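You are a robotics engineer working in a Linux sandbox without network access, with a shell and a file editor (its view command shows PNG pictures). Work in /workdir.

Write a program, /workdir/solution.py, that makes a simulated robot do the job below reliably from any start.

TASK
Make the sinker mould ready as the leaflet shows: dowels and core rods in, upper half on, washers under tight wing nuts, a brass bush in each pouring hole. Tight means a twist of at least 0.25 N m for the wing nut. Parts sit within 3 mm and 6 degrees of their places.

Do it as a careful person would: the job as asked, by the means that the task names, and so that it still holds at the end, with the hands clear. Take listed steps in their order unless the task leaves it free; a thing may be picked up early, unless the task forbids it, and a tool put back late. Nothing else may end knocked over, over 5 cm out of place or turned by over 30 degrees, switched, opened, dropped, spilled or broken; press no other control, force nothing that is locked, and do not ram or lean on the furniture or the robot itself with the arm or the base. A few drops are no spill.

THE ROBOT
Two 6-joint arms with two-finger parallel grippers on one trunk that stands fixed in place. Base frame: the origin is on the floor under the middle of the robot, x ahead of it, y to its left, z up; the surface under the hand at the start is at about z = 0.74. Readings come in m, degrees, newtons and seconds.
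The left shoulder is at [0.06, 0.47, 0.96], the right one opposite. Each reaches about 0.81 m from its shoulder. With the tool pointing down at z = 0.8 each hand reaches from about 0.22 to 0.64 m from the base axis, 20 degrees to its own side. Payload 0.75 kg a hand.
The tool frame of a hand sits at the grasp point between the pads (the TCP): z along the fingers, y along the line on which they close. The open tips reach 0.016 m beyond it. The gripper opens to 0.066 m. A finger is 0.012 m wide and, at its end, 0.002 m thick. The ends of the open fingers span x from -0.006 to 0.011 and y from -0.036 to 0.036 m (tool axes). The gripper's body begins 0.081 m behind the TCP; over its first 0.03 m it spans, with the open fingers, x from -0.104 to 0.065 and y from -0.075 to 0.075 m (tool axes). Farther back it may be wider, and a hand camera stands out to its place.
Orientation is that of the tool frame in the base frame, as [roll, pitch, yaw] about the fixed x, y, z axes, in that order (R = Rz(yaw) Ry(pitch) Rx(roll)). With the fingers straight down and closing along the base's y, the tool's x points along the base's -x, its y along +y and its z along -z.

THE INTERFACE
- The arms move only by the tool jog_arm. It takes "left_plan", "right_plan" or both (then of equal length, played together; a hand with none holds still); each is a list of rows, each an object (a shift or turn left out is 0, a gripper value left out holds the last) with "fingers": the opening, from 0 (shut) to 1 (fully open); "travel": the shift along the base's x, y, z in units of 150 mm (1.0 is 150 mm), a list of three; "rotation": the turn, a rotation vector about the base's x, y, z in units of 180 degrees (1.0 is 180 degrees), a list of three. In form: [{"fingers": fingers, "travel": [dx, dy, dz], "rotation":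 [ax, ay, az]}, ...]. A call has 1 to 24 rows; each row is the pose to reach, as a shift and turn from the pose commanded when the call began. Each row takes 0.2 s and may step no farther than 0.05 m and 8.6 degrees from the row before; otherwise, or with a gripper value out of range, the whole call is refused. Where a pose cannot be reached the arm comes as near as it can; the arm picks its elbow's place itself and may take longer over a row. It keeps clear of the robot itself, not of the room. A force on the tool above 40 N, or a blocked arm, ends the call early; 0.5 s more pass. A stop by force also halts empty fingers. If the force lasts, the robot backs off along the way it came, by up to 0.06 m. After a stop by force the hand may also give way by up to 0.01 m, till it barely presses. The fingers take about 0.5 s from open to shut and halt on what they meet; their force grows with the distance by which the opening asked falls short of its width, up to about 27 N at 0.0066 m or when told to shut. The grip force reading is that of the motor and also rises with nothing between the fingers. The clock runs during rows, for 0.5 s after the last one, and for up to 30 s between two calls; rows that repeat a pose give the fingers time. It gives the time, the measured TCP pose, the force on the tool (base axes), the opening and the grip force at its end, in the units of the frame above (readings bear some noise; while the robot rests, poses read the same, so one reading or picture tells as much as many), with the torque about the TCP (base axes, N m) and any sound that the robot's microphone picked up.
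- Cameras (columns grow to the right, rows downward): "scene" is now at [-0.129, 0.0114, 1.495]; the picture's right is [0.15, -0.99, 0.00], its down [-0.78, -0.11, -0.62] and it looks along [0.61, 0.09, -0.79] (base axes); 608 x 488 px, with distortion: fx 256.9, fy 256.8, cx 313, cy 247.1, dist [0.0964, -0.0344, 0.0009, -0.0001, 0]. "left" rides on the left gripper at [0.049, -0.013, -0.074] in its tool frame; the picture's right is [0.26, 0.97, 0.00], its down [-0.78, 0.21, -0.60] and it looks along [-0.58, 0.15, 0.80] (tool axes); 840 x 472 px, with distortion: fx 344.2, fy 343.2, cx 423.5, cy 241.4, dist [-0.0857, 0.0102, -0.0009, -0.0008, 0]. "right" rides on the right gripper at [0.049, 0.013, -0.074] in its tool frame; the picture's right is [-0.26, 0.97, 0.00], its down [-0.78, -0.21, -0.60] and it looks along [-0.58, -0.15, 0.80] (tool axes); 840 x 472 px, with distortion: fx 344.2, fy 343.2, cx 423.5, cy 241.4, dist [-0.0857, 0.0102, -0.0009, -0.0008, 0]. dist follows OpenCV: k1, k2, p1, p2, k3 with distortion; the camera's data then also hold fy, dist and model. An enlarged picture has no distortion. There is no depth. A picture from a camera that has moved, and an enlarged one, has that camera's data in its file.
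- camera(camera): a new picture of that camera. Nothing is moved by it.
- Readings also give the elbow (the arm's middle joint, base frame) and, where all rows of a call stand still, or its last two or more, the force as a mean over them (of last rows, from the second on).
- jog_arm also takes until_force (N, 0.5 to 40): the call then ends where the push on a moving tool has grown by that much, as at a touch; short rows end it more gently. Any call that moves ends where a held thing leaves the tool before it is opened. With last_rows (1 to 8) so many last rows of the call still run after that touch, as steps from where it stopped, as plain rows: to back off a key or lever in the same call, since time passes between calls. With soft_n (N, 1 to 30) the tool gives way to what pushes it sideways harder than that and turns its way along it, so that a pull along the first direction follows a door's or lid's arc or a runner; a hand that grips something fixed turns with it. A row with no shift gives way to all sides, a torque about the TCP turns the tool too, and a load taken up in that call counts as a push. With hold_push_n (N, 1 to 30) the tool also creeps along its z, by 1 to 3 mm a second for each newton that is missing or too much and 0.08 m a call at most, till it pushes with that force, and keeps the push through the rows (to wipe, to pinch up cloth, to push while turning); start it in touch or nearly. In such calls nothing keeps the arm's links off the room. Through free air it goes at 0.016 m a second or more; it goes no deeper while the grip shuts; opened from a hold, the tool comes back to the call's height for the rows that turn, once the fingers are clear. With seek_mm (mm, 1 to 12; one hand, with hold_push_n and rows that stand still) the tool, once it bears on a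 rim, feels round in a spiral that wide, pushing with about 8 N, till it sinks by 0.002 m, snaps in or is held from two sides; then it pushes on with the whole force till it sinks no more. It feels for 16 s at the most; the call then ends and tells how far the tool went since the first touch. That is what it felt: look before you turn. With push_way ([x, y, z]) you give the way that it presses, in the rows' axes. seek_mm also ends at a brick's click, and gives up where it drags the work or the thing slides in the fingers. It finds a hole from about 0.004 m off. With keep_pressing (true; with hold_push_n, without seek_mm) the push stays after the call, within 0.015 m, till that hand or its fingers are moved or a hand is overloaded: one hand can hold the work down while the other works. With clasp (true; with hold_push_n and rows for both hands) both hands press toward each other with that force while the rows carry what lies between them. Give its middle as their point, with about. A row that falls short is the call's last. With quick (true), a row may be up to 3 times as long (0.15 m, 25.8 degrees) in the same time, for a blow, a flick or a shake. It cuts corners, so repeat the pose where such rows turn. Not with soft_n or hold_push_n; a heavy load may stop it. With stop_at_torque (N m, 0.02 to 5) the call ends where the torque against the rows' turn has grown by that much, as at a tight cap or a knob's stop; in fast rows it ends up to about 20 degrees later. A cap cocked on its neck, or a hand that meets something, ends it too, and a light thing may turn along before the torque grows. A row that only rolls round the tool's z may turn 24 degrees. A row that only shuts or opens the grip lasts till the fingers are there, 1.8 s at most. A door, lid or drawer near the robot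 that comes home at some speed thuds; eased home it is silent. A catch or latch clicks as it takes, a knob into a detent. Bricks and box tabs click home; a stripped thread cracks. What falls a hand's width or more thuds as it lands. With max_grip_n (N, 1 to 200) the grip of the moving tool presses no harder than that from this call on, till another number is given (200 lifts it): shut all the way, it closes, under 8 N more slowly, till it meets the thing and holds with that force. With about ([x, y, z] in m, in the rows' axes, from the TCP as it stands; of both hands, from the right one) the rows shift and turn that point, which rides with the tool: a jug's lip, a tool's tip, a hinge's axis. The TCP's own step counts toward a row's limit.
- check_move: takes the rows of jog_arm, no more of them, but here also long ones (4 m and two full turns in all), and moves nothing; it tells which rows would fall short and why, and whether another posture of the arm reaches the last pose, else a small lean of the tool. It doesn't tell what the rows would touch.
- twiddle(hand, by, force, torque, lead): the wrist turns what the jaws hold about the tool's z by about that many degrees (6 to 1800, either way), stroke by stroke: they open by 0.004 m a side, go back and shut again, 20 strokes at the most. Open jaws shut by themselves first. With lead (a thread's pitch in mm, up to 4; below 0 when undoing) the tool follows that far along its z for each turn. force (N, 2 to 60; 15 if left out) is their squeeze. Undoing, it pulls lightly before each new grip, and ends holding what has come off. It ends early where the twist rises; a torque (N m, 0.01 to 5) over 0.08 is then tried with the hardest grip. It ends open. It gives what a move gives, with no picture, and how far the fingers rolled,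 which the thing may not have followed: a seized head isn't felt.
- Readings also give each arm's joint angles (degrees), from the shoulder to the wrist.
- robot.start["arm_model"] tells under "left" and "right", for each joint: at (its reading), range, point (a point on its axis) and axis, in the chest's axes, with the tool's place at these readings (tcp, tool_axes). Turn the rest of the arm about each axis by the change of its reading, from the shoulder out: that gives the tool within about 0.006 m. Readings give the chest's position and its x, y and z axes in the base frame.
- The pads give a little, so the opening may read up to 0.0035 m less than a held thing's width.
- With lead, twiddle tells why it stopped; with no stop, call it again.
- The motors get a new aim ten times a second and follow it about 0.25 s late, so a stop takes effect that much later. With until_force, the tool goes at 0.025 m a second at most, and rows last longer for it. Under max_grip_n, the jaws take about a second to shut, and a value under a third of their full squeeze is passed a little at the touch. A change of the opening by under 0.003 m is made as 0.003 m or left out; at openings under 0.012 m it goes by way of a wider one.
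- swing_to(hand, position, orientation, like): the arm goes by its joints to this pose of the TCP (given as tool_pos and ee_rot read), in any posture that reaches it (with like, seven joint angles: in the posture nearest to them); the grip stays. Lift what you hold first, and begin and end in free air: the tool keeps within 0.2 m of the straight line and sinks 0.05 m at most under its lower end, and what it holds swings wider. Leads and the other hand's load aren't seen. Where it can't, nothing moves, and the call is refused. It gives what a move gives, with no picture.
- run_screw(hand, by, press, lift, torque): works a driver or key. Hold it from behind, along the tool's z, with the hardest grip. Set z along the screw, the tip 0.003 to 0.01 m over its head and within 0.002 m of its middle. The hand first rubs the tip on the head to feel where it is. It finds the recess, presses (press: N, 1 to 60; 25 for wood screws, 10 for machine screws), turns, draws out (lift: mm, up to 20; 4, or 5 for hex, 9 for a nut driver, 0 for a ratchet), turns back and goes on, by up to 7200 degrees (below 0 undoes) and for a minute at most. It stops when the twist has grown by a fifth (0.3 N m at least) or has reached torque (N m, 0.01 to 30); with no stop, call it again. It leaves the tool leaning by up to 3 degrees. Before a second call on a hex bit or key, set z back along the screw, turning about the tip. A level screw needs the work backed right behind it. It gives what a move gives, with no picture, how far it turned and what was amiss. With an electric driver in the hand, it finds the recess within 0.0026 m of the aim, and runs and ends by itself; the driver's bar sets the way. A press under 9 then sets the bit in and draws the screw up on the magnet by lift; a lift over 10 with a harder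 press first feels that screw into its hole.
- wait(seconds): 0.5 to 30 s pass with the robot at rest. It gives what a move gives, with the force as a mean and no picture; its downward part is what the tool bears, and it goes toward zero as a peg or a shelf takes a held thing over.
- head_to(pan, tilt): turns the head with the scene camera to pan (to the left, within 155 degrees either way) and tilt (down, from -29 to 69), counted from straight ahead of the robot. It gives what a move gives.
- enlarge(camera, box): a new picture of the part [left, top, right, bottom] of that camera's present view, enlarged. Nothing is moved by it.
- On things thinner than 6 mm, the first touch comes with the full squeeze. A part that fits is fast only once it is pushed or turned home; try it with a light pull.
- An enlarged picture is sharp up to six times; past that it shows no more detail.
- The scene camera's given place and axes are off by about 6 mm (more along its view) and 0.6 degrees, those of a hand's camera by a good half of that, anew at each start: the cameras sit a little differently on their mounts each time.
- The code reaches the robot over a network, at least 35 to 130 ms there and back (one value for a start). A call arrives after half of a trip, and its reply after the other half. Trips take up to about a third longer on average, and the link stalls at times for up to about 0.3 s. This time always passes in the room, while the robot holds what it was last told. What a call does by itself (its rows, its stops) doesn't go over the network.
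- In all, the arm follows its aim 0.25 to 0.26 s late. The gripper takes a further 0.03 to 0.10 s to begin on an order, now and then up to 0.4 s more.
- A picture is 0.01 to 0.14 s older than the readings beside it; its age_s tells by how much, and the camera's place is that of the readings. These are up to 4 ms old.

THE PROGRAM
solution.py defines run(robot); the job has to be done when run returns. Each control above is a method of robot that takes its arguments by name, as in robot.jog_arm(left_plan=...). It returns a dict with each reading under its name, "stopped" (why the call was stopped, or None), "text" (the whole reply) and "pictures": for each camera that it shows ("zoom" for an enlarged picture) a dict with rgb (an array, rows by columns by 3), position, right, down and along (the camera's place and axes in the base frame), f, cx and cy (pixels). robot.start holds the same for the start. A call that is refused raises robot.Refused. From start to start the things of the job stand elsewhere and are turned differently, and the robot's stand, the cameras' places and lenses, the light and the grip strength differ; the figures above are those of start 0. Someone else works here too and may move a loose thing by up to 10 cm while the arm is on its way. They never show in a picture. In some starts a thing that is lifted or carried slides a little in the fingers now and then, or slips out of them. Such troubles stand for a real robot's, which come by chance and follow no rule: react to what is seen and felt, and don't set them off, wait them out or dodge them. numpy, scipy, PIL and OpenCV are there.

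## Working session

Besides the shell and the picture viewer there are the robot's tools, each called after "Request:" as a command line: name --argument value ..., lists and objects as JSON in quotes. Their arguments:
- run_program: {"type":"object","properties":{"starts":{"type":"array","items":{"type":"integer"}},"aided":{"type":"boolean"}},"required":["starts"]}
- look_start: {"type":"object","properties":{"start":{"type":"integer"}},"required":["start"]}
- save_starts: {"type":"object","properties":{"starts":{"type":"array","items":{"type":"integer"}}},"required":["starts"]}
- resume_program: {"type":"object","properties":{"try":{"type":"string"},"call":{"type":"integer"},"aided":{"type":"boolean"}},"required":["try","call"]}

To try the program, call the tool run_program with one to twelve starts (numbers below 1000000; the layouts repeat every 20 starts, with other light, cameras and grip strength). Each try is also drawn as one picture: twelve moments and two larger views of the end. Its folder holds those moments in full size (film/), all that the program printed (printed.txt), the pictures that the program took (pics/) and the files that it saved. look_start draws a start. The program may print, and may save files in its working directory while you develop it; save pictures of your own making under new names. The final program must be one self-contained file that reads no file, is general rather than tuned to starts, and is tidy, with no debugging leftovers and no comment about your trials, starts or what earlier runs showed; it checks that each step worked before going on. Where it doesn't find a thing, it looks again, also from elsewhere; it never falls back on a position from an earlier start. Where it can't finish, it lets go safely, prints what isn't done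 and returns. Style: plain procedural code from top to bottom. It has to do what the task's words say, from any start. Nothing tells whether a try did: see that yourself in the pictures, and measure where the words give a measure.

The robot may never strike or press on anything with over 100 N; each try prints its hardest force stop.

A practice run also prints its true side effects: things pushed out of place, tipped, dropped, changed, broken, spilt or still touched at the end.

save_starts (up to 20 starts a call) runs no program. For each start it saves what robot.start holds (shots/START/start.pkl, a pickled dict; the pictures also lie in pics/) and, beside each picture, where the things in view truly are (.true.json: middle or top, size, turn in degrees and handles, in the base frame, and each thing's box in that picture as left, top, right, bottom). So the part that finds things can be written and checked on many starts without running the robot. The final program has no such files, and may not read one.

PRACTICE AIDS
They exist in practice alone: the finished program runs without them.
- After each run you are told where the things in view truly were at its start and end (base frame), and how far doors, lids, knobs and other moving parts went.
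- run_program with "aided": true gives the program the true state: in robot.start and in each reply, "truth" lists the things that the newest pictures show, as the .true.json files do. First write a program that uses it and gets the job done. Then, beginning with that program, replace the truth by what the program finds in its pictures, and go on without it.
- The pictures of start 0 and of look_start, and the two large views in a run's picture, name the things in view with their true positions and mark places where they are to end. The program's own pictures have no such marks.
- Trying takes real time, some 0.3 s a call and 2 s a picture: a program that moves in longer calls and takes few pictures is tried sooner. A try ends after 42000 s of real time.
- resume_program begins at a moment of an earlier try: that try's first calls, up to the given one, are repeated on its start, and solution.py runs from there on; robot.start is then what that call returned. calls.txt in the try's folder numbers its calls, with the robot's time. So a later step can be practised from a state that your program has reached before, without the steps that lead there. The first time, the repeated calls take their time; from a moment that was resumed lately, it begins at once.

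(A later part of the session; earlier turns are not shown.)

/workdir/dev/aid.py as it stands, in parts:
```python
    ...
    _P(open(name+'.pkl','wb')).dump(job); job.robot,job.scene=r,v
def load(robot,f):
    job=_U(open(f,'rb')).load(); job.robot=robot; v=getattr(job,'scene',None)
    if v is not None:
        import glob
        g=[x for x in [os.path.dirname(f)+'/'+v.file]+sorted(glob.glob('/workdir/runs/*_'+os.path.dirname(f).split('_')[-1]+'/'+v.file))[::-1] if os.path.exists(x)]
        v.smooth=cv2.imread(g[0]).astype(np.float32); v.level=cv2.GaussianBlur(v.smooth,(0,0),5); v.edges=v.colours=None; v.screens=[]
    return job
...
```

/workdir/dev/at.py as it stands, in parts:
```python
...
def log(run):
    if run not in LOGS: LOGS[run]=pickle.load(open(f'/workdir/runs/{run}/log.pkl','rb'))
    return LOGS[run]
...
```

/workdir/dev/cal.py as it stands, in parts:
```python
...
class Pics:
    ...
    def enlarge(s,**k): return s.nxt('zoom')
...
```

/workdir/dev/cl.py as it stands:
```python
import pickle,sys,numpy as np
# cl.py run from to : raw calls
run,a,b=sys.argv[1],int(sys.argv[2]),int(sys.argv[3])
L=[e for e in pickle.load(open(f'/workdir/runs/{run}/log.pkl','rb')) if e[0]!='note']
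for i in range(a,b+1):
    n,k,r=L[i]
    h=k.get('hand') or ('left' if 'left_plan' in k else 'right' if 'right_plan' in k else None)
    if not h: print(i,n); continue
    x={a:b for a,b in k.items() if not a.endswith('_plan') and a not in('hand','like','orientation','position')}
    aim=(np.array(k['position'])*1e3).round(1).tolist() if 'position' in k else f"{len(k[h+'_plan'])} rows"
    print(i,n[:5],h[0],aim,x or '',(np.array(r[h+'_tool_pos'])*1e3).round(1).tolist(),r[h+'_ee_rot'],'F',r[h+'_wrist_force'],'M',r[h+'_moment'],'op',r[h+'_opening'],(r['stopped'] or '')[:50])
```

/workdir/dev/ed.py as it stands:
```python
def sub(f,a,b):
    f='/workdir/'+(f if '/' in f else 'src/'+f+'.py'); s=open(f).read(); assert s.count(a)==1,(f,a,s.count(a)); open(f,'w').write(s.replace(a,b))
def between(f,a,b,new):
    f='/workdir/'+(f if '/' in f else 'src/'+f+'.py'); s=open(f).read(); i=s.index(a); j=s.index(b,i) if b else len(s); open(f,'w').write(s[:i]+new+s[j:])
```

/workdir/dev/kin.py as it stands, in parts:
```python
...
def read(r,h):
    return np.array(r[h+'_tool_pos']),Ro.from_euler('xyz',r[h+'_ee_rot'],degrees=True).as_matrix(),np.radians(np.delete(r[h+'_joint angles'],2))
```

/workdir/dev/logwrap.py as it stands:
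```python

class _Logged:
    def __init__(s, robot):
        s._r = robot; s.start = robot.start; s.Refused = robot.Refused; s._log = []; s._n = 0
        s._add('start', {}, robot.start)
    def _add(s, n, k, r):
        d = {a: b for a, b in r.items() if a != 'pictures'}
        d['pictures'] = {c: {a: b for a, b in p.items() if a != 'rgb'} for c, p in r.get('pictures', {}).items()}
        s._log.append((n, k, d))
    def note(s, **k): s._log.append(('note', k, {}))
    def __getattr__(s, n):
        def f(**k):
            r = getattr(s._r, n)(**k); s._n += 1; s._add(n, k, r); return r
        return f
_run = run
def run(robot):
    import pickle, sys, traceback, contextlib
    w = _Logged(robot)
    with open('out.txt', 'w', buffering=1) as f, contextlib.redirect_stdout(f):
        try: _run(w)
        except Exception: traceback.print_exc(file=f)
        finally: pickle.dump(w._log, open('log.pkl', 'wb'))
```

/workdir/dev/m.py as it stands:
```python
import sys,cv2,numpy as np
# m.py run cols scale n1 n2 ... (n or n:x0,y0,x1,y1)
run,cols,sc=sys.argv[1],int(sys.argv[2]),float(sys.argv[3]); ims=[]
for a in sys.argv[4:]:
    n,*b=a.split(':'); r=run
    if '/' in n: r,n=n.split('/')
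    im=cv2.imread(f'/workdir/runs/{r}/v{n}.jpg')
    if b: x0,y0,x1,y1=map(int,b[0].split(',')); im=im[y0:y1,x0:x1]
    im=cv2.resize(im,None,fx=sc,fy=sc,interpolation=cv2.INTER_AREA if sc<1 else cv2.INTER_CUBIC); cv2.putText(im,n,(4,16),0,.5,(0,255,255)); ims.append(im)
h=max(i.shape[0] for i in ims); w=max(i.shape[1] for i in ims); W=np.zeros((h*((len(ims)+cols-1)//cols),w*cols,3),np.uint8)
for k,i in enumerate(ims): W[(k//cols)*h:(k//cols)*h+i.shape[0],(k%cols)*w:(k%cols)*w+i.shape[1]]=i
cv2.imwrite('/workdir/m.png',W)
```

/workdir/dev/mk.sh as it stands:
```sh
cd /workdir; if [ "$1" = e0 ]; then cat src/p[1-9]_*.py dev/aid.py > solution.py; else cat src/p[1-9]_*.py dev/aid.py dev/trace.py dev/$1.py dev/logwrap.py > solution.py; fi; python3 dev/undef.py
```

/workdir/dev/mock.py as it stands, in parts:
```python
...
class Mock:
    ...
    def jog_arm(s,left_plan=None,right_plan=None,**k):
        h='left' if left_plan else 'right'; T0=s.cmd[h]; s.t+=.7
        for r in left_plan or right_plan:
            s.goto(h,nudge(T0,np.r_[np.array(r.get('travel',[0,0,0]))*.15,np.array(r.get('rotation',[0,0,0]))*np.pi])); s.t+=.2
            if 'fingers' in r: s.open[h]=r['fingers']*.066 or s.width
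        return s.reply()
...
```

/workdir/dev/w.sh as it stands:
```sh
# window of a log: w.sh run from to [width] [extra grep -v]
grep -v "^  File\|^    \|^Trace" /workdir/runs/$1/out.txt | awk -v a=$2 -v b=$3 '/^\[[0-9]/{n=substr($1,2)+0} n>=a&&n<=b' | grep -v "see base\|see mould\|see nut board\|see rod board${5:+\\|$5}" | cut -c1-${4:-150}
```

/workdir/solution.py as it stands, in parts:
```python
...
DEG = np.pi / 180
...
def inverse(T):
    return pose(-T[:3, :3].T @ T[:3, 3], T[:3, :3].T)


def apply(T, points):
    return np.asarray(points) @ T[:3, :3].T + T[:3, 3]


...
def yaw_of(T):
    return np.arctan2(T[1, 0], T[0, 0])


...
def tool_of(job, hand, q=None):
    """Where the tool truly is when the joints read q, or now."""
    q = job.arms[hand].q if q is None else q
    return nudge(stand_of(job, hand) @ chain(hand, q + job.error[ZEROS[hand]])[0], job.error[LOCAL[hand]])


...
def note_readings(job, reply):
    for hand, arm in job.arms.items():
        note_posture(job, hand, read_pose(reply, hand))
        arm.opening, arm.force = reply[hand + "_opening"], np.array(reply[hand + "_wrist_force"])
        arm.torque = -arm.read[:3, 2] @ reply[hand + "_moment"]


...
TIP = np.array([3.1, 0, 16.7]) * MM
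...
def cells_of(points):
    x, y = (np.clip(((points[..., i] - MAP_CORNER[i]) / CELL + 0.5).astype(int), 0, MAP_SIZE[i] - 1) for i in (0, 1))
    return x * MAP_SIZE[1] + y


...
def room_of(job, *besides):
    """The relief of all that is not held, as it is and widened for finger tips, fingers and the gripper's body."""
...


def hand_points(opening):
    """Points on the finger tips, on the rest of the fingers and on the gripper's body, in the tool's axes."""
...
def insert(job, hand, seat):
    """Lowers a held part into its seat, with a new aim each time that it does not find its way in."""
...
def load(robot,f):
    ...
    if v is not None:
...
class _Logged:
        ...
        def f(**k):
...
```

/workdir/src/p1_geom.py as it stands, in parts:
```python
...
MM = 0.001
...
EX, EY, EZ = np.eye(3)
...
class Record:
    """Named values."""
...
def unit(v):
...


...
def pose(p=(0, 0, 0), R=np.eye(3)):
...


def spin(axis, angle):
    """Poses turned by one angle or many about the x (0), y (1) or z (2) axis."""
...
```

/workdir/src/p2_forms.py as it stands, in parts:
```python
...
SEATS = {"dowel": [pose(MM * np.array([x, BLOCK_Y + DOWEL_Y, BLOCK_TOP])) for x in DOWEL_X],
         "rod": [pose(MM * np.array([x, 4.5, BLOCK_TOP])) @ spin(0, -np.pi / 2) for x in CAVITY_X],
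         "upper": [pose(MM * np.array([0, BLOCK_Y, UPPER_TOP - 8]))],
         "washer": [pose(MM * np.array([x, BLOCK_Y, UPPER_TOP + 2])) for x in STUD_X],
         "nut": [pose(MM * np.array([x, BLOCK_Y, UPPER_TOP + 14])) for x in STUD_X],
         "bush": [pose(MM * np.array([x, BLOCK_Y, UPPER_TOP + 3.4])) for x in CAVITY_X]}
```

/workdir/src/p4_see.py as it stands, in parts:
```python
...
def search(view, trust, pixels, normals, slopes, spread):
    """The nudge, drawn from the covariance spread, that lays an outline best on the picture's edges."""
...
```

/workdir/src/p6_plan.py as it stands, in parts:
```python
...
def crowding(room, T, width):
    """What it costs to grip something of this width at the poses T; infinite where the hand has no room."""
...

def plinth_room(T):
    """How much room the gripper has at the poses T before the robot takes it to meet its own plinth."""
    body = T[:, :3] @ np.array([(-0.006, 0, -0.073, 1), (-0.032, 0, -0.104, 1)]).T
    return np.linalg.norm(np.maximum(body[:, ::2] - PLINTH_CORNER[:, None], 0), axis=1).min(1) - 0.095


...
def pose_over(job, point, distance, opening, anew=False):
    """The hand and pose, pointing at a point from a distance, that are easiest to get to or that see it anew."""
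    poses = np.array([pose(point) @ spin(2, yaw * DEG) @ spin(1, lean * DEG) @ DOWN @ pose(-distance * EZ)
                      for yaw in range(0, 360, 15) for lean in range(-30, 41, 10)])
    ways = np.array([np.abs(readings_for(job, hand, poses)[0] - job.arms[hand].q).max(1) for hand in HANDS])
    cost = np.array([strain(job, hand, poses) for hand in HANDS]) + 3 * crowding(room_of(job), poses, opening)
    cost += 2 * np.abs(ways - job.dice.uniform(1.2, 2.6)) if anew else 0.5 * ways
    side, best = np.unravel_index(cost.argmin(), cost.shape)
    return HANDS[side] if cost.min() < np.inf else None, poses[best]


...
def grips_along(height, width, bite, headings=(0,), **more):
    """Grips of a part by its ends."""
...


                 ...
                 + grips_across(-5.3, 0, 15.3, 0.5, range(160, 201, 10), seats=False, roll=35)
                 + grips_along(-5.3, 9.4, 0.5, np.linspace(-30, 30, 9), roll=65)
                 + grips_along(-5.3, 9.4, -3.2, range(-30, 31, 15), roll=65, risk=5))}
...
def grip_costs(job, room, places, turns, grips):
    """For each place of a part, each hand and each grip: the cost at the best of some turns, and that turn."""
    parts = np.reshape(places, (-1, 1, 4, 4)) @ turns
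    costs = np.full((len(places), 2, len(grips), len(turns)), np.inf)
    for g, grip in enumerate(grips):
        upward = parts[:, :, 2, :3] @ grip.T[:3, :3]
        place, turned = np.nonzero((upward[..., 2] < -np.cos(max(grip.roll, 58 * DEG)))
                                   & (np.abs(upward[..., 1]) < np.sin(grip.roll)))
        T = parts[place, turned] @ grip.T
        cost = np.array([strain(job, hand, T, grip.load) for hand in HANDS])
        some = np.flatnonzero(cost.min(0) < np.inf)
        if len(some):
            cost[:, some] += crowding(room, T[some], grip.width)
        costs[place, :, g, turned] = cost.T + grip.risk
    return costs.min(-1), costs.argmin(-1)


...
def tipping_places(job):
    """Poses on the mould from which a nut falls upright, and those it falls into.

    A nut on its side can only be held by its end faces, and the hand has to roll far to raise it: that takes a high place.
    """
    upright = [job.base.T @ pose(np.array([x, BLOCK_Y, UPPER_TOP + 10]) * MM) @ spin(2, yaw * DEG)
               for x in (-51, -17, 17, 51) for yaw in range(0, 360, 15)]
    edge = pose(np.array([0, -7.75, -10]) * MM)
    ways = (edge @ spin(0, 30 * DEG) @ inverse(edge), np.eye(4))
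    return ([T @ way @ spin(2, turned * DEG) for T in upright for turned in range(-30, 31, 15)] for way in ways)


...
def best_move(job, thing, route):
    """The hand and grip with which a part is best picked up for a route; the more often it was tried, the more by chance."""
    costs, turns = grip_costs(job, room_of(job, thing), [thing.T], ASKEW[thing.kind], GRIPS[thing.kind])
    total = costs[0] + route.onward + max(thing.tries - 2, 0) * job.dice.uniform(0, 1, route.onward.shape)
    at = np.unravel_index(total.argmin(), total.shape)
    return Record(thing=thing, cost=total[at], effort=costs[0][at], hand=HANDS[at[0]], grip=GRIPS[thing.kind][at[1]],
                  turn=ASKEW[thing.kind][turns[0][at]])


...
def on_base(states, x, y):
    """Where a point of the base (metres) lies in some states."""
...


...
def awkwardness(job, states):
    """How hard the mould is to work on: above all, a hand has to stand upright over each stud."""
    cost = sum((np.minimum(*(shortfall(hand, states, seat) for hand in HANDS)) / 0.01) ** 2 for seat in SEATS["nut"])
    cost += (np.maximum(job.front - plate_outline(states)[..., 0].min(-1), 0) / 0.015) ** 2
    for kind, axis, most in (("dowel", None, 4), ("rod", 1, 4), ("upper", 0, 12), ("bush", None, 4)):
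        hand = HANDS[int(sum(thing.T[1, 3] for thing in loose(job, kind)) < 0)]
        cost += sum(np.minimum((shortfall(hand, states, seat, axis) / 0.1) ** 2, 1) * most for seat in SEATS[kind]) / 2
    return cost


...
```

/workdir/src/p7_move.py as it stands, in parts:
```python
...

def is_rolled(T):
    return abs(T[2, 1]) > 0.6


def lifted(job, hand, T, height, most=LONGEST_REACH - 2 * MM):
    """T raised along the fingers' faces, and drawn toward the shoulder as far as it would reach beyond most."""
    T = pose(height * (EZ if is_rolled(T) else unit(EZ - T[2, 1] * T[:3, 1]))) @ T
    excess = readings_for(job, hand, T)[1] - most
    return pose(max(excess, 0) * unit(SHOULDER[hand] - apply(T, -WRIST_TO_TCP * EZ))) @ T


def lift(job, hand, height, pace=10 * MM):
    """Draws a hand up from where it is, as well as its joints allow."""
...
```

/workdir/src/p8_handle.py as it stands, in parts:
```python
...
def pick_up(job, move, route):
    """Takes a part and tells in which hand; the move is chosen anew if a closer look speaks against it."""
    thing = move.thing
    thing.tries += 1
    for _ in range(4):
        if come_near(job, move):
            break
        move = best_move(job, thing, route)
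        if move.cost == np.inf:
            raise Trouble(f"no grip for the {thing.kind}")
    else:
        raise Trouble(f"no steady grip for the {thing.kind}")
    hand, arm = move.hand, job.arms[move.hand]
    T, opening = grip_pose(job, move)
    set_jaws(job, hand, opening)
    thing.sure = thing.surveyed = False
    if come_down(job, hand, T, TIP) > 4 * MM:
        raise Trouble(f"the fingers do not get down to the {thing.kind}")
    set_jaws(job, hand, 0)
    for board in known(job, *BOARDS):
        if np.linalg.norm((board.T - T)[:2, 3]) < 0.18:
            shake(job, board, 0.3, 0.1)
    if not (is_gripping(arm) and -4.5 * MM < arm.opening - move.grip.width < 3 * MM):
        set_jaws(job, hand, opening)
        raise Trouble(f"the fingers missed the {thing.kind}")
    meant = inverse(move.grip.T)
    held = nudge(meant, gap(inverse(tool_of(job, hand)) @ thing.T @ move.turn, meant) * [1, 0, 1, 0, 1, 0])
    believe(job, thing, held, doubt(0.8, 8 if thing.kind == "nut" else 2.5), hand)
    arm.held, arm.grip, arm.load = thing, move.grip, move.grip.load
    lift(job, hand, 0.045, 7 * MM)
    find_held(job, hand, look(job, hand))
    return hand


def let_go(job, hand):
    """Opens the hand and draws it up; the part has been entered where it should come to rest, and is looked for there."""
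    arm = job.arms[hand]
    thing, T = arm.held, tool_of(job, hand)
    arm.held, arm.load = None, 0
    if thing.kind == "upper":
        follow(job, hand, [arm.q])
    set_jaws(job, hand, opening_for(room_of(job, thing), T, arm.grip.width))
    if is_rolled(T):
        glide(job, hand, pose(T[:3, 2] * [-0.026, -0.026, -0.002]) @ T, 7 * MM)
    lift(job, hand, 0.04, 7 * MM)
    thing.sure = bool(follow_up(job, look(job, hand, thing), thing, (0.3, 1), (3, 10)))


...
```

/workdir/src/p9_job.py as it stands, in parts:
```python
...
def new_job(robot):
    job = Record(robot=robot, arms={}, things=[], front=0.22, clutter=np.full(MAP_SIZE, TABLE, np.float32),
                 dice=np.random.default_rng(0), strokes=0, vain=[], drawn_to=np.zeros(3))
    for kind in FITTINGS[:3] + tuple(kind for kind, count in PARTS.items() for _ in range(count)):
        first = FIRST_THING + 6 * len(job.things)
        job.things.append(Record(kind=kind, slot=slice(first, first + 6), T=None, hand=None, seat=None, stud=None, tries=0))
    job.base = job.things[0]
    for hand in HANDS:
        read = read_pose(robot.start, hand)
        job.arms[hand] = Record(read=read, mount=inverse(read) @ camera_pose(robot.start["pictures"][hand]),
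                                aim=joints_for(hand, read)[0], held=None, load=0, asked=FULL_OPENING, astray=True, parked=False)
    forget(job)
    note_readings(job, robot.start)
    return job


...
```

```bash
cd /workdir; bash dev/w.sh 047_start275 615 650 130 'misfit' | head -20; python3 dev/cl.py 047_start275 627 635 | cut -c1-150; ls runs/047_start275/v6[23]* runs/047_start275/v64*; python3 dev/m.py 047_start275 3 0.55 626 636 640
```

```text
[615]   jaws 19.4 -> 19.1 N 0.0
[620]   jaws 0.0 -> 9.7 N 32.0
[622]   see nut held 0.74 w122 [-0.3, 0.0, -0.2, -2.7, 2.8, -0.6] tilt 87
[622] SET DOWN [284.6, 31.6, 800.5] [-0.1  0.5  0.9] q [ 44.  55.  76.  69.  73. 138.]
[626]   see nut held 0.74 w121 [0.1, -0.0, -0.0, 0.2, -0.1, -0.2] tilt 30
[633]   jaws 16.4 -> 16.4 N 0.1
[636]   see nut  NOT SEEN [0.0, 0.0, 0.0, 0.0, 0.0, 0.0] tilt 0
[640] inspect nut#14 True [290.5, 28.8, 798.0] [-18.8, 11.1, -3.6] tilt 122
[640] PUSH nut#14
[642]   see nut  0.66 w161 [0.1, 0.2, 0.2, -0.8, 0.1, -0.7] tilt 122
[643]   jaws 0.0 -> 0.0 N 24.5
627 swing r [299.9, 15.7, 824.3]  [298.5, 11.9, 811.9] [-118.2, -4.4, 45.3] F [4.8, 4.3, -0.8] M [-0.03, 0.12, 0.25] op 0.0097 
628 swing r [299.5, 15.4, 820.4]  [297.3, 11.1, 805.3] [-118.9, -4.5, 44.5] F [6.1, 5.4, -2.8] M [-0.06, 0.15, 0.22] op 0.0097 
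629 swing r [301.6, 15.5, 810.7]  [298.6, 12.8, 804.0] [-117.4, -4.2, 46.0] F [-9.5, -7.5, 3.7] M [0.01, -0.2, -0.24] op 0.0097 
630 swing r [299.6, 15.8, 813.5]  [298.2, 11.7, 800.1] [-117.3, -4.2, 45.2] F [9.9, 6.2, 0.1] M [0.07, 0.2, 0.23] op 0.0097 
631 swing r [299.4, 15.3, 811.6]  [298.2, 11.7, 800.1] [-117.4, -4.1, 45.1] F [5.1, 1.7, 1.9] M [0.15, 0.28, 0.2] op 0.0097 
632 swing r [299.4, 15.2, 810.3]  [298.2, 11.8, 800.1] [-117.5, -4.1, 45.1] F [3.6, -0.7, 3.2] M [0.2, 0.29, 0.2] op 0.0097 
633 jog_a r 1 rows  [297.7, 12.4, 802.0] [-117.3, -4.2, 45.2] F [4.9, 3.8, 0.6] M [-0.02, 0.16, 0.22] op 0.0164 
634 jog_a r 6 rows  [301.9, 4.4, 803.4] [-116.8, -5.3, 46.2] F [4.5, 23.8, -11.2] M [0.33, 0.09, 0.28] op 0.0172 
635 jog_a r 7 rows  [301.7, 4.2, 842.7] [-116.6, -5.3, 46.1] F [6.9, 8.3, -6.4] M [0.06, -0.18, -0.27] op 0.0168 
runs/047_start275/v62.jpg
runs/047_start275/v622.jpg
runs/047_start275/v626.jpg
runs/047_start275/v636.jpg
runs/047_start275/v64.jpg
runs/047_start275/v640.jpg
runs/047_start275/v642.jpg
```

View /workdir/m.png

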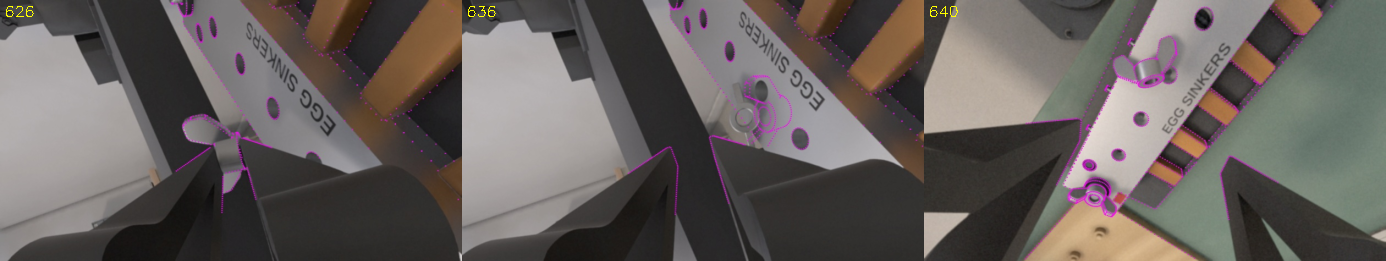

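```bash
cd /workdir; bash dev/mk.sh e0; cat dev/at.py; ls runs/047_start275/c6*.pkl runs/047_start277/c6*.pkl; cat > dev/tc.py <<'E'
import sys; sys.path.insert(0,'/workdir'); sys.path.insert(0,'/workdir/dev')
from solution import *
import solution as S
for run,ck,ns in (('047_start275',None,(632,633,634)),('047_start277',None,(694,695,696))):
    import glob
    cks=sorted(int(f.split('/c')[-1][:-4]) for f in glob.glob(f'/workdir/runs/{run}/c[0-9]*.pkl')); ck=max(c for c in cks if c<ns[0])
    job=load(None,f'/workdir/runs/{run}/c{ck}.pkl')
    L=[e for e in pickle.load(open(f'/workdir/runs/{run}/log.pkl','rb')) if e[0]!='note']
    room=room_of(job); print(run,ck,'front',job.front,'base',job.base.T[:2,3],yaw_of(job.base.T)/DEG)
    for n in ns:
        note_readings(job,L[n][2]); T=tool_of(job,'right'); o=job.arms['right'].opening
        print(n,'tip in base',apply(inverse(job.base.T)@T,TIP)*1e3,'dir',(inverse(job.base.T)@T)[:3,2])
        for nm,pts in zip(('tips','fingers','body'),hand_points(o)):
            w=apply(T,pts)
            for hn in ('plain','fingers'):
                h=w[:,2]-getattr(room,hn).ravel()[cells_of(w)]; i=h.argmin(); print('   ',nm,hn,round(h[i]*1e3,1),pts[i]*1e3,apply(inverse(job.base.T),w[i])*1e3)
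E
python3 dev/tc.py
```

```text
import sys,glob,json,re,os,pickle,time; sys.path.insert(0,'/workdir')
import solution as S
from solution import *
def pic(f):
    p=json.load(open(f)); p['rgb']=cv2.imread(f[:-4]+'png')[...,::-1].copy(); return p
LOGS={}
def log(run):
    if run not in LOGS: LOGS[run]=pickle.load(open(f'/workdir/runs/{run}/log.pkl','rb'))
    return LOGS[run]
def picfile(run,n):
    L=log(run); want=L[n][2]['pictures']['zoom']['position']; k=sum(1 for e in L[:n+1] if 'zoom' in e[2].get('pictures',{}))
    return sorted(glob.glob(f'/workdir/runs/{run}/pics/*_zoom.json'),key=lambda f:int(f.split('/')[-1].split('_')[0]))[k-1]
def view_at(job,run,n,besides=None):
    L=log(run); h=L[n][1]['camera']; note_readings(job,next(e[2] for e in L[n::-1] if 'left_tool_pos' in e[2]))
    v=make_view(pic(picfile(run,n)),h)
    if h!='scene': study(job,v,besides)
    return v
def state(run,ck): return load(None,f'/workdir/runs/{run}/c{ck}.pkl')
runs/047_start275/c609.pkl
runs/047_start275/c640.pkl
runs/047_start275/c654.pkl
runs/047_start275/c680.pkl
runs/047_start277/c645.pkl
runs/047_start277/c655.pkl
runs/047_start277/c658.pkl
runs/047_start277/c671.pkl
047_start275 609 front 0.234 base [0.3  0.05] 102.26493522013769
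632 tip in base [-14.89  19.58  56.56] dir [ 0.78  0.43 -0.45]
    tips plain 2.2 [-1.75  6.55 16.7 ] [-19.63  21.56  50.24]
    tips fingers 2.2 [-1.75  6.55 16.7 ] [-19.63  21.56  50.24]
    fingers plain 3.3 [-10.38  15.86  -6.  ] [-45.03  16.07  51.3 ]
    fingers fingers 3.3 [-10.38  15.86  -6.  ] [-45.03  16.07  51.3 ]
    body plain 15.6 [-17.  78. -72.] [-120.87  -26.76   25.31]
    body fingers 15.6 [-17.  78. -72.] [-120.87  -26.76   25.31]
633 tip in base [-14.18  19.98  58.54] dir [ 0.78  0.43 -0.45]
    tips plain 1.2 [-1.75  9.9  16.7 ] [-20.    20.88  49.22]
    tips fingers 1.2 [-1.75  9.9  16.7 ] [-20.    20.88  49.22]
    fingers plain 2.2 [-10.38  19.21  -6.  ] [-45.39  15.33  50.19]
    fingers fingers 2.2 [-10.38  19.21  -6.  ] [-45.39  15.33  50.19]
    body plain 17.2 [-17.  78. -72.] [-119.94  -26.56   26.85]
    body fingers 17.2 [-17.  78. -72.] [-119.94  -26.56   26.85]
634 tip in base [-22.84  17.74  60.07] dir [ 0.78  0.44 -0.44]
    tips plain 2.3 [-1.75 10.3  16.7 ] [-28.64  18.28  50.29]
    tips fingers 2.3 [-1.75 10.3  16.7 ] [-28.64  18.28  50.29]
    fingers plain 2.9 [-10.38  19.61  -6.  ] [-53.94  12.29  50.88]
    fingers fingers -21.6 [-26.34  36.83 -48.  ] [-100.74    1.2    51.98]
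    body plain 17.4 [-17.  78. -72.] [-127.17  -31.09   27.15]
    body fingers 17.4 [-17.  78. -72.] [-127.17  -31.09   27.15]
047_start277 671 front 0.234 base [0.3  0.02] 85.92310592545503
694 tip in base [-11.93  20.61  55.24] dir [ 0.48  0.75 -0.46]
    tips plain 1.4 [ 8.1  6.5 16.7] [-9.51 15.41 49.38]
    tips fingers 1.4 [ 8.1  6.5 16.7] [-9.51 15.41 49.38]
    fingers plain 3.5 [14.   15.81 -6.  ] [-17.95  -8.27  51.53]
    fingers fingers 3.5 [14.   15.81 -6.  ] [-17.95  -8.27  51.53]
    body plain 26.9 [ 19.  78. -72.] [-62.15 -83.7   26.92]
    body fingers 26.9 [ 19.  78. -72.] [-62.15 -83.7   26.92]
695 tip in base [-11.69  21.45  56.9 ] dir [ 0.48  0.75 -0.46]
    tips plain 1.3 [ 8.1   8.45 16.7 ] [-9.77 15.54 49.3 ]
    tips fingers 1.3 [ 8.1   8.45 16.7 ] [-9.77 15.54 49.3 ]
    fingers plain 3.4 [14.   17.76 -6.  ] [-18.22  -8.14  51.36]
    fingers fingers 3.4 [14.   17.76 -6.  ] [-18.22  -8.14  51.36]
    body plain 28.1 [ 19.  78. -72.] [-61.85 -82.77  28.17]
    body fingers 28.1 [ 19.  78. -72.] [-61.85 -82.77  28.17]
696 tip in base [-22.91   1.32  58.58] dir [ 0.48  0.75 -0.46]
    tips plain 3.0 [ 8.1   8.45 16.7 ] [-20.94  -4.61  51.01]
    tips fingers 3.0 [ 8.1   8.45 16.7 ] [-20.94  -4.61  51.01]
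    fingers plain 16.0 [14.   17.76 -6.  ] [-29.36 -28.31  53.08]
    fingers fingers 13.2 [-10.38   9.02  -6.  ] [-47.47 -11.66  61.17]
    body plain 29.8 [ 19.  78. -72.] [ -72.68 -103.08   29.78]
    body fingers 29.8 [ 19.  78. -72.] [ -72.68 -103.08   29.78]
```

```bash
cd /workdir; sed -n '694,699p' runs/047_start277/calls.txt | cut -c1-100; cat > solution.py <<'E'
import pickle,numpy as np,cv2
def run(robot):
    L=[e for e in pickle.load(open('/workdir/runs/047_start277/log.pkl','rb')) if e[0]!='note']
    ims=[]
    def snap(r=None):
        if r: print((np.array(r['right_tool_pos'])*1e3).round(1),r['right_ee_rot'],r['right_wrist_force'],r['right_opening'],r.get('heard'))
        ims.append(robot.enlarge(camera='right',box=[300,100,560,290])['pictures']['zoom']['rgb'])
    snap(); snap(robot.jog_arm(**L[695][1]))
    last=np.zeros(6)
    for row in L[696][1]['right_plan'][:4]:
        v=np.r_[row['travel'],row['rotation']]; d=v-last; last=v; print((d[:3]*150).round(1))
        snap(robot.jog_arm(right_plan=[dict(travel=list(d[:3]),rotation=list(d[3:]))]))
    ims=[cv2.resize(i,(390,285),interpolation=cv2.INTER_AREA) for i in ims]
    cv2.imwrite('seq.png',(255*(np.vstack([np.hstack(ims[:3]),np.hstack(ims[3:6])])[...,::-1]/255)**.7).astype(np.uint8))
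E
```

```text
694 978.5 s swing_to
695 979.9 s jog_arm
696 981.7 s jog_arm
697 983.9 s jog_arm
698 984.0 s enlarge
699 989.0 s jog_arm
```

Request:
resume_program --try "047_start277" --call 694

```text
start 277: the program ran to its end; ended at 984 s after 11 calls; force stops 0; side effects: mould nut on the floor; picture: runs/048_start277/film.png
truly, at the start (base frame, m): sinker mould base middle [0.453, -0.012, 0.77], turned 147.0 degrees; core rod middle [0.394, 0.407, 0.758], turned -90.0 degrees; brass sprue bush middle [0.301, 0.382, 0.751], turned -88.0 degrees; core rod middle [0.557, 0.457, 0.746], turned -87.0 degrees; brass sprue bush middle [0.369, 0.444, 0.763], turned 136.0 degrees; core rod middle [0.394, 0.315, 0.758], turned -90.0 degrees; brass sprue bush middle [0.505, 0.315, 0.765], turned -90.0 degrees; core rod middle [0.394, 0.269, 0.758], turned -90.0 degrees; brass sprue bush middle [0.471, 0.43, 0.763], turned 160.0 degrees; core rod middle [0.394, 0.223, 0.758], turned -90.0 degrees; brass sprue bush middle [0.42, 0.364, 0.763], turned -106.0 degrees; upper mould half middle [0.505, -0.275, 0.76], turned -90.0 degrees; steel dowel middle [0.417, -0.368, 0.767], turned 51.0 degrees; thick washer middle [0.375, -0.185, 0.761], turned -90.0 degrees; steel dowel middle [0.434, -0.221, 0.767], turned -83.0 degrees; thick washer middle [0.375, -0.245, 0.761], turned -90.0 degrees
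truly, at the end (base frame, m): sinker mould base middle [0.302, 0.015, 0.77], turned 86.0 degrees; core rod middle [0.3, 0.049, 0.772], turned 85.0 degrees; brass sprue bush middle [0.301, 0.382, 0.751], turned -88.0 degrees; core rod middle [0.293, -0.053, 0.772], turned 85.0 degrees; brass sprue bush middle [0.369, 0.444, 0.763], turned 136.0 degrees; core rod middle [0.297, 0.016, 0.772], turned 86.0 degrees; brass sprue bush middle [0.505, 0.315, 0.765], turned -90.0 degrees; core rod middle [0.303, 0.083, 0.772], turned 85.0 degrees; brass sprue bush middle [0.471, 0.43, 0.763], turned 160.0 degrees; core rod middle [0.294, -0.018, 0.772], turned 85.0 degrees; brass sprue bush middle [0.42, 0.364, 0.763], turned -106.0 degrees; upper mould half middle [0.285, 0.016, 0.78], turned 85.0 degrees; thick washer middle [0.293, 0.122, 0.791], turned 135.0 degrees; wing nut middle [0.276, -0.09, 0.803], turned 159.0 degrees; mould nut board middle [0.441, -0.275, 0.751], turned -90.0 degrees; mould rod board middle [0.44, 0.315, 0.751], turned -90.0 degrees
[290.7  -8.4 802.6] [-117.7, 1.0, 53.1] [0.0, -0.5, 1.1] 0.0135 None
[1.  0.7 0.8]
[290.5  -8.4 803.4] [-117.5, 0.9, 53.2] [-9.0, -8.2, 3.2] 0.0135 None
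[ 4.8 -4.1 -2.4]
[296.   -9.7 804.8] [-117.4, 0.5, 53.0] [-10.1, -9.0, 4.1] 0.0135 None
[ 4.8 -3.6 -0.1]
[300.4 -14.  804.7] [-117.6, 0.6, 53.0] [-9.6, -7.4, 4.2] 0.0135 thud
[ 4.8 -3.6 -0.1]
[304.5 -17.6 805.1] [-117.5, 0.6, 53.1] [-10.5, -8.0, 3.6] 0.0135 None
```

```bash
cd /workdir; ls runs/048_start277; cp runs/048_start277/seq.png m.png
```

```text
calls.txt
film
film.png
pics
printed.txt
seq.png
solution.py
```

View /workdir/m.png

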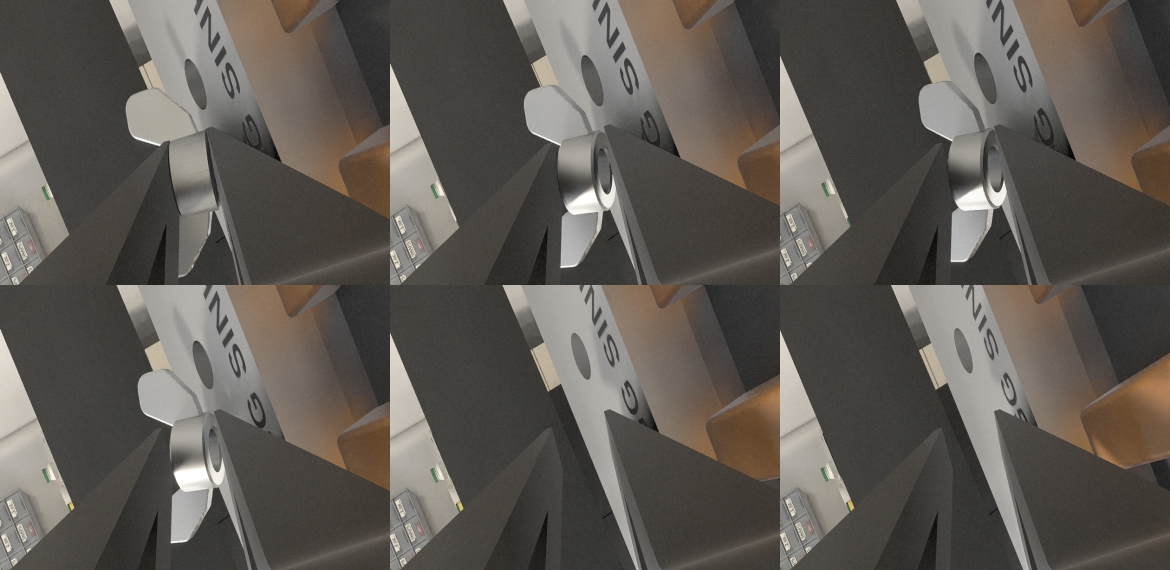

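```bash
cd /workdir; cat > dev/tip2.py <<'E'
import glob,re,pickle,numpy as np,collections,sys
R=[]
for d in sorted(glob.glob('/workdir/runs/03[6-9]_*')+glob.glob('/workdir/runs/04*')+glob.glob('/workdir/runs/05*')):
    try: t=open(d+'/out.txt').read().split('\n')
    except Exception: continue
    for i,l in enumerate(t):
        m=re.match(r'\[(\d+)\] PICK nut\S+ (\[.*?\]) up (\[.*?\]) (\w+) grip (\d+)',l)
        if m and abs(eval(m[3])[2])<.6:
            j=next((j for j in range(i+1,len(t)) if 'PICK' in t[j] or 'CLEAR' in t[j]),len(t)); seg=t[i:j]
            h=next((x for x in seg if 'see nut held' in x),None); v=eval(re.search(r'\[([-\d., ]+)\]',h[8:])[0]) if h else None
            bad=[x[:60] for x in seg if x.startswith('!!')]
            R.append((d[-12:],int(m[5]),v,bad))
new=[r for r in R if r[0]>='044']
for name,f in (('deep',lambda g:21<=g<=38),('shallow',lambda g:g>38)):
    r=[x for x in new if f(x[1])]; V=np.array([x[2] for x in r if x[2]]); print(name,len(r),'bad',[(x[0],x[3]) for x in r if x[3]])
    if len(V): print(np.percentile(V,[0,10,50,90,100],axis=0).round(1))
print([(x[0],x[1],x[2]) for x in R if x[1]>38 or (x[0]<'044' and x[1]>33)])
E
python3 dev/tip2.py; bash dev/w.sh 047_start269 680 790 130 'misfit' | grep -v "jaws\|CLEAR\|SURV" | head -32
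```

```text
deep 90 bad [('046_start245', ['!! the right arm stopped: stopped in row 1 (right hand): the']), ('046_start248', ['!! the right arm stopped: stopped (right hand): the force on']), ('047_start277', ['!! the fingers do not get down to the nut']), ('047_start277', ['!! the nut is not on its stud'])]
[[-3.3 -0.7 -1.7 -3.  -8.1 -2.7]
 [-0.7 -0.2 -0.4 -1.7 -2.1 -1.3]
 [-0.1  0.   0.  -0.1  0.   0.5]
 [ 0.5  0.1  0.1  2.4  2.8  1.5]
 [ 2.1  0.4  1.1  5.4  8.5  3.2]]
shallow 3 bad []
[[  0.2  -0.2   0.1  -1.3 -13.9   0. ]
 [  0.2  -0.2   0.1  -1.  -11.7   0.1]
 [  0.4  -0.2   0.2   0.   -3.1   0.5]
 [  1.5  -0.    0.8   2.1  -1.6   0.7]
 [  1.8   0.    0.9   2.6  -1.2   0.8]]
[('044_start182', 44, [0.4, -0.0, 0.2, -1.3, -1.2, 0.5]), ('046_start242', 44, [1.8, -0.2, 0.9, 0.0, -13.9, -0.0]), ('047_start291', 41, [0.2, -0.2, 0.1, 2.6, -3.1, 0.8])]
[682]   on stud 1.8 yaw 164 (165) tilt 0
[682] SEATED nut#13 [0.2, -0.4, 1.8] 0.1
[682] PICK nut#14 [317.4, -233.7, 749.5] up [0.04, 0.69, -0.72] right grip 30 cost 47.6/15.5
[685]   see nut  0.75 w183 [-0.1, -0.0, -0.2, 0.3, -2.7, 0.4] tilt 138
[687]   see nut  0.76 w91 [0.0, -0.2, -0.0, 1.1, -0.4, -0.1] tilt 138
!! the fingers do not get down to the nut
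[707] inspect nut#14 True [317.5, -233.9, 749.2] [0.3, -0.1, -0.5] tilt 138
[707] PICK nut#14 [317.8, -234.1, 748.8] up [0.01, 0.67, -0.74] right grip 30 cost 48.8/16.6
[709]   see nut  0.74 w173 [-0.0, 0.2, -0.0, 0.1, -0.5, -0.5] tilt 138
[711]   see nut  0.75 w92 [0.1, -0.0, 0.2, 0.9, -0.2, -0.4] tilt 138
!! the fingers do not get down to the nut
[731] inspect nut#14 True [317.8, -234.0, 749.1] [0.1, -0.1, -0.3] tilt 138
[731] PICK nut#14 [317.9, -234.1, 748.8] up [0.01, 0.67, -0.74] right grip 30 cost 48.6/16.5
[733]   see nut  0.74 w183 [-0.0, 0.1, -0.0, 0.7, -0.5, -0.3] tilt 138
[735]   see nut  0.75 w108 [-0.1, -0.2, -0.1, -0.5, 1.3, -1.2] tilt 137
!! the fingers do not get down to the nut
[755] inspect nut#14 True [318.0, -234.3, 748.7] [0.0, -0.0, -0.1] tilt 138
[755] PICK nut#14 [318.1, -234.3, 748.6] up [0.01, 0.67, -0.75] right grip 30 cost 49.3/16.6
[757]   see nut  0.74 w183 [0.0, 0.2, 0.0, 0.6, -1.1, -0.3] tilt 139
[759]   see nut  0.76 w102 [0.1, -0.1, 0.3, 1.1, 1.1, -0.4] tilt 137
[767]   see nut held 0.74 w109 [2.4, 1.2, 1.4, -14.6, 0.5, 2.8] tilt 121
[767] SET DOWN [410.3, 43.4, 800.5] [-0.  -0.5  0.9] q [43. 50. 73. 57. 45. -6.]
[771]   see nut held 0.76 w108 [0.1, 0.0, 0.0, -0.3, 0.8, -0.3] tilt 29
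[781]   see nut  NOT SEEN [0.0, 0.0, 0.0, 0.0, 0.0, 0.0] tilt 0
[784] inspect nut#14 True [412.0, 39.3, 798.0] [3.6, 1.8, 0.3] tilt 1
[784] PICK nut#14 [415.5, 41.1, 798.3] up [0.01, -0.01, 1.0] left grip 0 cost 3.2/0.5
[786]   see nut  0.79 w190 [-0.1, -0.1, 0.2, 0.3, -0.9, 0.4] tilt 0
[788]   see nut  0.76 w187 [0.0, -0.0, 0.0, 1.9, -0.9, 0.2] tilt 2
```

```bash
cd /workdir; python3 - <<'E'
import sys; sys.path.insert(0,'dev')
from ed import *
# draw-back
sub('p7_move','''def is_rolled(T):
    return abs(T[2, 1]) > 0.6


''','')
sub('p6_plan','''def plinth_room(T):''','''def is_rolled(T):
    return np.abs(T[..., 2, 1]) > 0.6


def drawn_back(T, share=1):
    """Where a rolled hand gets to that draws its lower finger out from under a part, along the ground."""
    T = T.copy()
    T[..., :2, 3] -= share * 23 * MM * unit(T[..., :2, 2])
    return T


def plinth_room(T):''')
sub('p6_plan','''            cost[:, some] += crowding(room, T[some], grip.width)
''','''            crowded, rolled = crowding(room, T[some], grip.width), is_rolled(T[some])
            for share in (0.5, 1) if rolled.any() else ():
                crowded[rolled] = np.maximum(crowded[rolled], crowding(room, drawn_back(T[some[rolled]], share), grip.width))
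            cost[:, some] += crowded
''')
sub('p8_handle','''pose(T[:3, 2] * [-0.026, -0.026, -0.002]) @ T''','''drawn_back(T)''')
# bite, place
sub('p6_plan','grips_along(-5.3, 9.4, 0.5, np','grips_along(-5.3, 9.4, -0.5, np')
sub('p6_plan','''has to roll far to raise it: that takes a high place.
''','''has to roll far to raise it: that takes a high place.
    It is set down toward the hand's side, so that it stays up there if it topples forward instead.
''')
sub('p6_plan','''@ spin(2, yaw * DEG)
               for x in (-51, -17, 17, 51)''','''@ spin(2, yaw * DEG) @ pose(6 * MM * EY)
               for x in (-51, -17, 17, 51)''')
# edge margin
sub('p6_plan','''above all, a hand has to stand upright over each stud."""''','''above all, a hand has to stand upright over each stud.

    It is also kept back from the bench's edge, so that what falls off it stays on the bench.
    """''')
sub('p6_plan','''    for kind, axis, most in (("dowel"''','''    cost += sum((np.maximum(job.front + 0.095 - on_base(states, *seat[:2, 3])[..., 0], 0) / 0.045) ** 2 for seat in SEATS["nut"])
    for kind, axis, most in (("dowel"''')
# misses
sub('p9_job','''T=None, hand=None, seat=None, stud=None, tries=0))''','''T=None, hand=None, seat=None, stud=None,
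                                 tries=0, misses=0))''')
sub('p8_handle','''    thing.sure = thing.surveyed = False
    if come_down''','''    thing.sure = thing.surveyed = False
    thing.misses += 1
    if come_down''')
sub('p8_handle','''    arm.held, arm.grip, arm.load = thing, move.grip, move.grip.load
''','''    arm.held, arm.grip, arm.load, thing.misses = thing, move.grip, move.grip.load, 0
''')
sub('p8_handle','''    thing.tries += 1
    start, end''','''    thing.tries, thing.misses = thing.tries + 1, 0
    start, end''')
sub('p6_plan','''the more often it was tried, the more by chance."""
''','''the more often it was tried, the more by chance.

    A nut that the fingers have missed twice has no grip until it has been pushed free.
    """
''')
sub('p6_plan','''    at = np.unravel_index(total.argmin(), total.shape)
    return Record(thing''','''    total += np.inf if thing.kind == "nut" and thing.misses > 1 else 0
    at = np.unravel_index(total.argmin(), total.shape)
    return Record(thing''')
E
sed -i 's/^def load(robot,f):/def load(robot,f):\n    job=_load(robot,f)\n    for t in job.things: vars(t).setdefault("misses",0)\n    return job\ndef _load(robot,f):/' dev/aid.py
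bash dev/mk.sh e0; bash dev/w.sh 047_start260 0 200 150 'misfit\|jaws' | grep -v "inspect \(rod\|bush\|wash\|nut\)" | head -50
```

```text
[18] discover first, missing []
[18] SURVEY doubts [] rss 222
[39] CALIBRATED [('base', 'err[7.7, 1.8, 0.0] tilt 0/0'), ('upper', 'err[7.6, 1.8, 0.5] tilt 0/0')] [-0.4 -0.1 -0.3  1.5 -0.6 -1.3] [-0.5 -0.  -0.2  1
[43] discover right [('dowel#4', [418.4, -264.4, 759.7])]
[43] !inspect dowel#4 False [328.0, -316.4, 754.5] [90.4, 52.0, 5.3] err[-36.6, 43.6, -7.3] tilt 89/0
[51] discover right ['dowel#4']
[51] !inspect dowel#4 False [418.4, -264.5, 759.7] None 
[53] discover right ['dowel#4']
[53] inspect dowel#3 True [462.4, -306.3, 767.0] [0.4, -0.7, 0.7] err[7.8, 1.0, 0.7] tilt 4/0
[55]   see upper  0.84 w167 [0.1, 0.1, 0.1, 0.1, 0.0, 0.0] err[7.7, 1.7, 0.6] tilt 0/0
[55] discover right [('dowel#4', [601.3, -390.8, 743.8])]
[55] inspect upper#10 True [512.5, -273.4, 760.5] [0.2, 0.1, 0.1] err[7.7, 1.7, 0.6] tilt 0/0
[60] discover right ['dowel#4']
[60] !inspect dowel#4 False [601.3, -390.8, 743.8] None 
[62] discover right [('dowel#4', [589.2, -402.9, 747.5])]
[68] discover right ['dowel#4']
[68] !inspect dowel#4 False [589.2, -403.0, 747.5] None 
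[72] discover left [('dowel#4', [500.0, 366.0, 756.1])]
[90] discover left ['dowel#4']
[90] !inspect dowel#4 False [499.9, 366.0, 756.2] None 
[92] discover left ['dowel#4']
[94] discover left ['dowel#4']
[94] DRAG left 1 10 tool z [ 0.17  0.   -0.98] to [387.07  36.82  61.83]
[113]   base at [394.4, 40.8] 61.8
[113] DRAG left 1 14 tool z [-0.  0. -1.] to [305.5   37.11  90.18]
[134]   base at [308.0, 40.3] 92.6
[146]   see upper  0.81 w314 [0.0, -0.1, -0.0, -0.2, 0.2, -0.1] err[3.9, -0.7, 0.5] tilt 0/0
[146] discover scene [('dowel#4', [417.0, -288.2, 757.9])]
[146] SURVEY doubts [] rss 290
[150] discover right ['dowel#4']
[150] !inspect dowel#4 False [417.0, -288.2, 757.9] None 
[150] PICK dowel#3 [459.1, -308.8, 767.7] up [0.02, -0.05, 1.0] right grip 36 cost 0.2/0.1
[152]   see dowel  0.74 w59 [-0.0, 0.4, -0.2, 2.5, 0.8, -0.7] err[4.1, -0.4, 0.5] tilt 1/0
[154]   see dowel  0.77 w59 [-0.1, 0.1, -0.1, 0.9, 0.3, -0.2] err[4.0, -0.3, 0.4] tilt 1/0
[162]   see dowel held 0.75 w37 [-0.5, 0.1, -0.4, 0.1, 0.7, 0.0] err[3.6, -0.2, 1.0] tilt 1/1
[162] INSERT [-89.0, 33.0, 32.0]
[164]   see dowel held 0.78 w38 [0.1, 0.1, -0.2, 0.0, 0.0, -0.0] err[3.8, -0.4, 1.6] tilt 0/0
[169]   see dowel held 0.77 w34 [0.1, 0.0, -0.1, 0.1, 0.1, -0.0] err[4.3, 0.4, 0.9] tilt 0/0
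[178]   see dowel  0.72 w42 [-0.1, -0.0, 1.1, -0.1, -0.6, -0.0] err[5.1, 0.3, 1.1] tilt 1/0
[178] SEATED dowel#3 [0.0, 0.1, 1.1] 0.6
[182]   see dowel  0.64 w33 [1.7, 0.4, -4.4, -1.5, 2.6, -0.0] err[-1.4, 178.5, -4.4] tilt 3/0
[182] !UNSEATED dowel#4 [0.3, -1.7, -4.4] 3.0
[182] PICK dowel#4 [272.6, 128.5, 767.6] up [-0.02, 0.05, 1.0] left grip 38 cost 0.3/0.2
[184]   see dowel  NOT SEEN [0.0, 0.0, 0.0, 0.0, 0.0, 0.0] err[-1.4, 178.5, -4.4] tilt 3/0
!! the dowel is not where it was
[184] CLEAR
[198]   see upper  0.81 w311 [-0.0, -0.0, -0.0, -0.1, 0.1, -0.1] err[4.1, -0.6, 0.4] tilt 0/0
[198] SURVEY doubts [] rss 290
```

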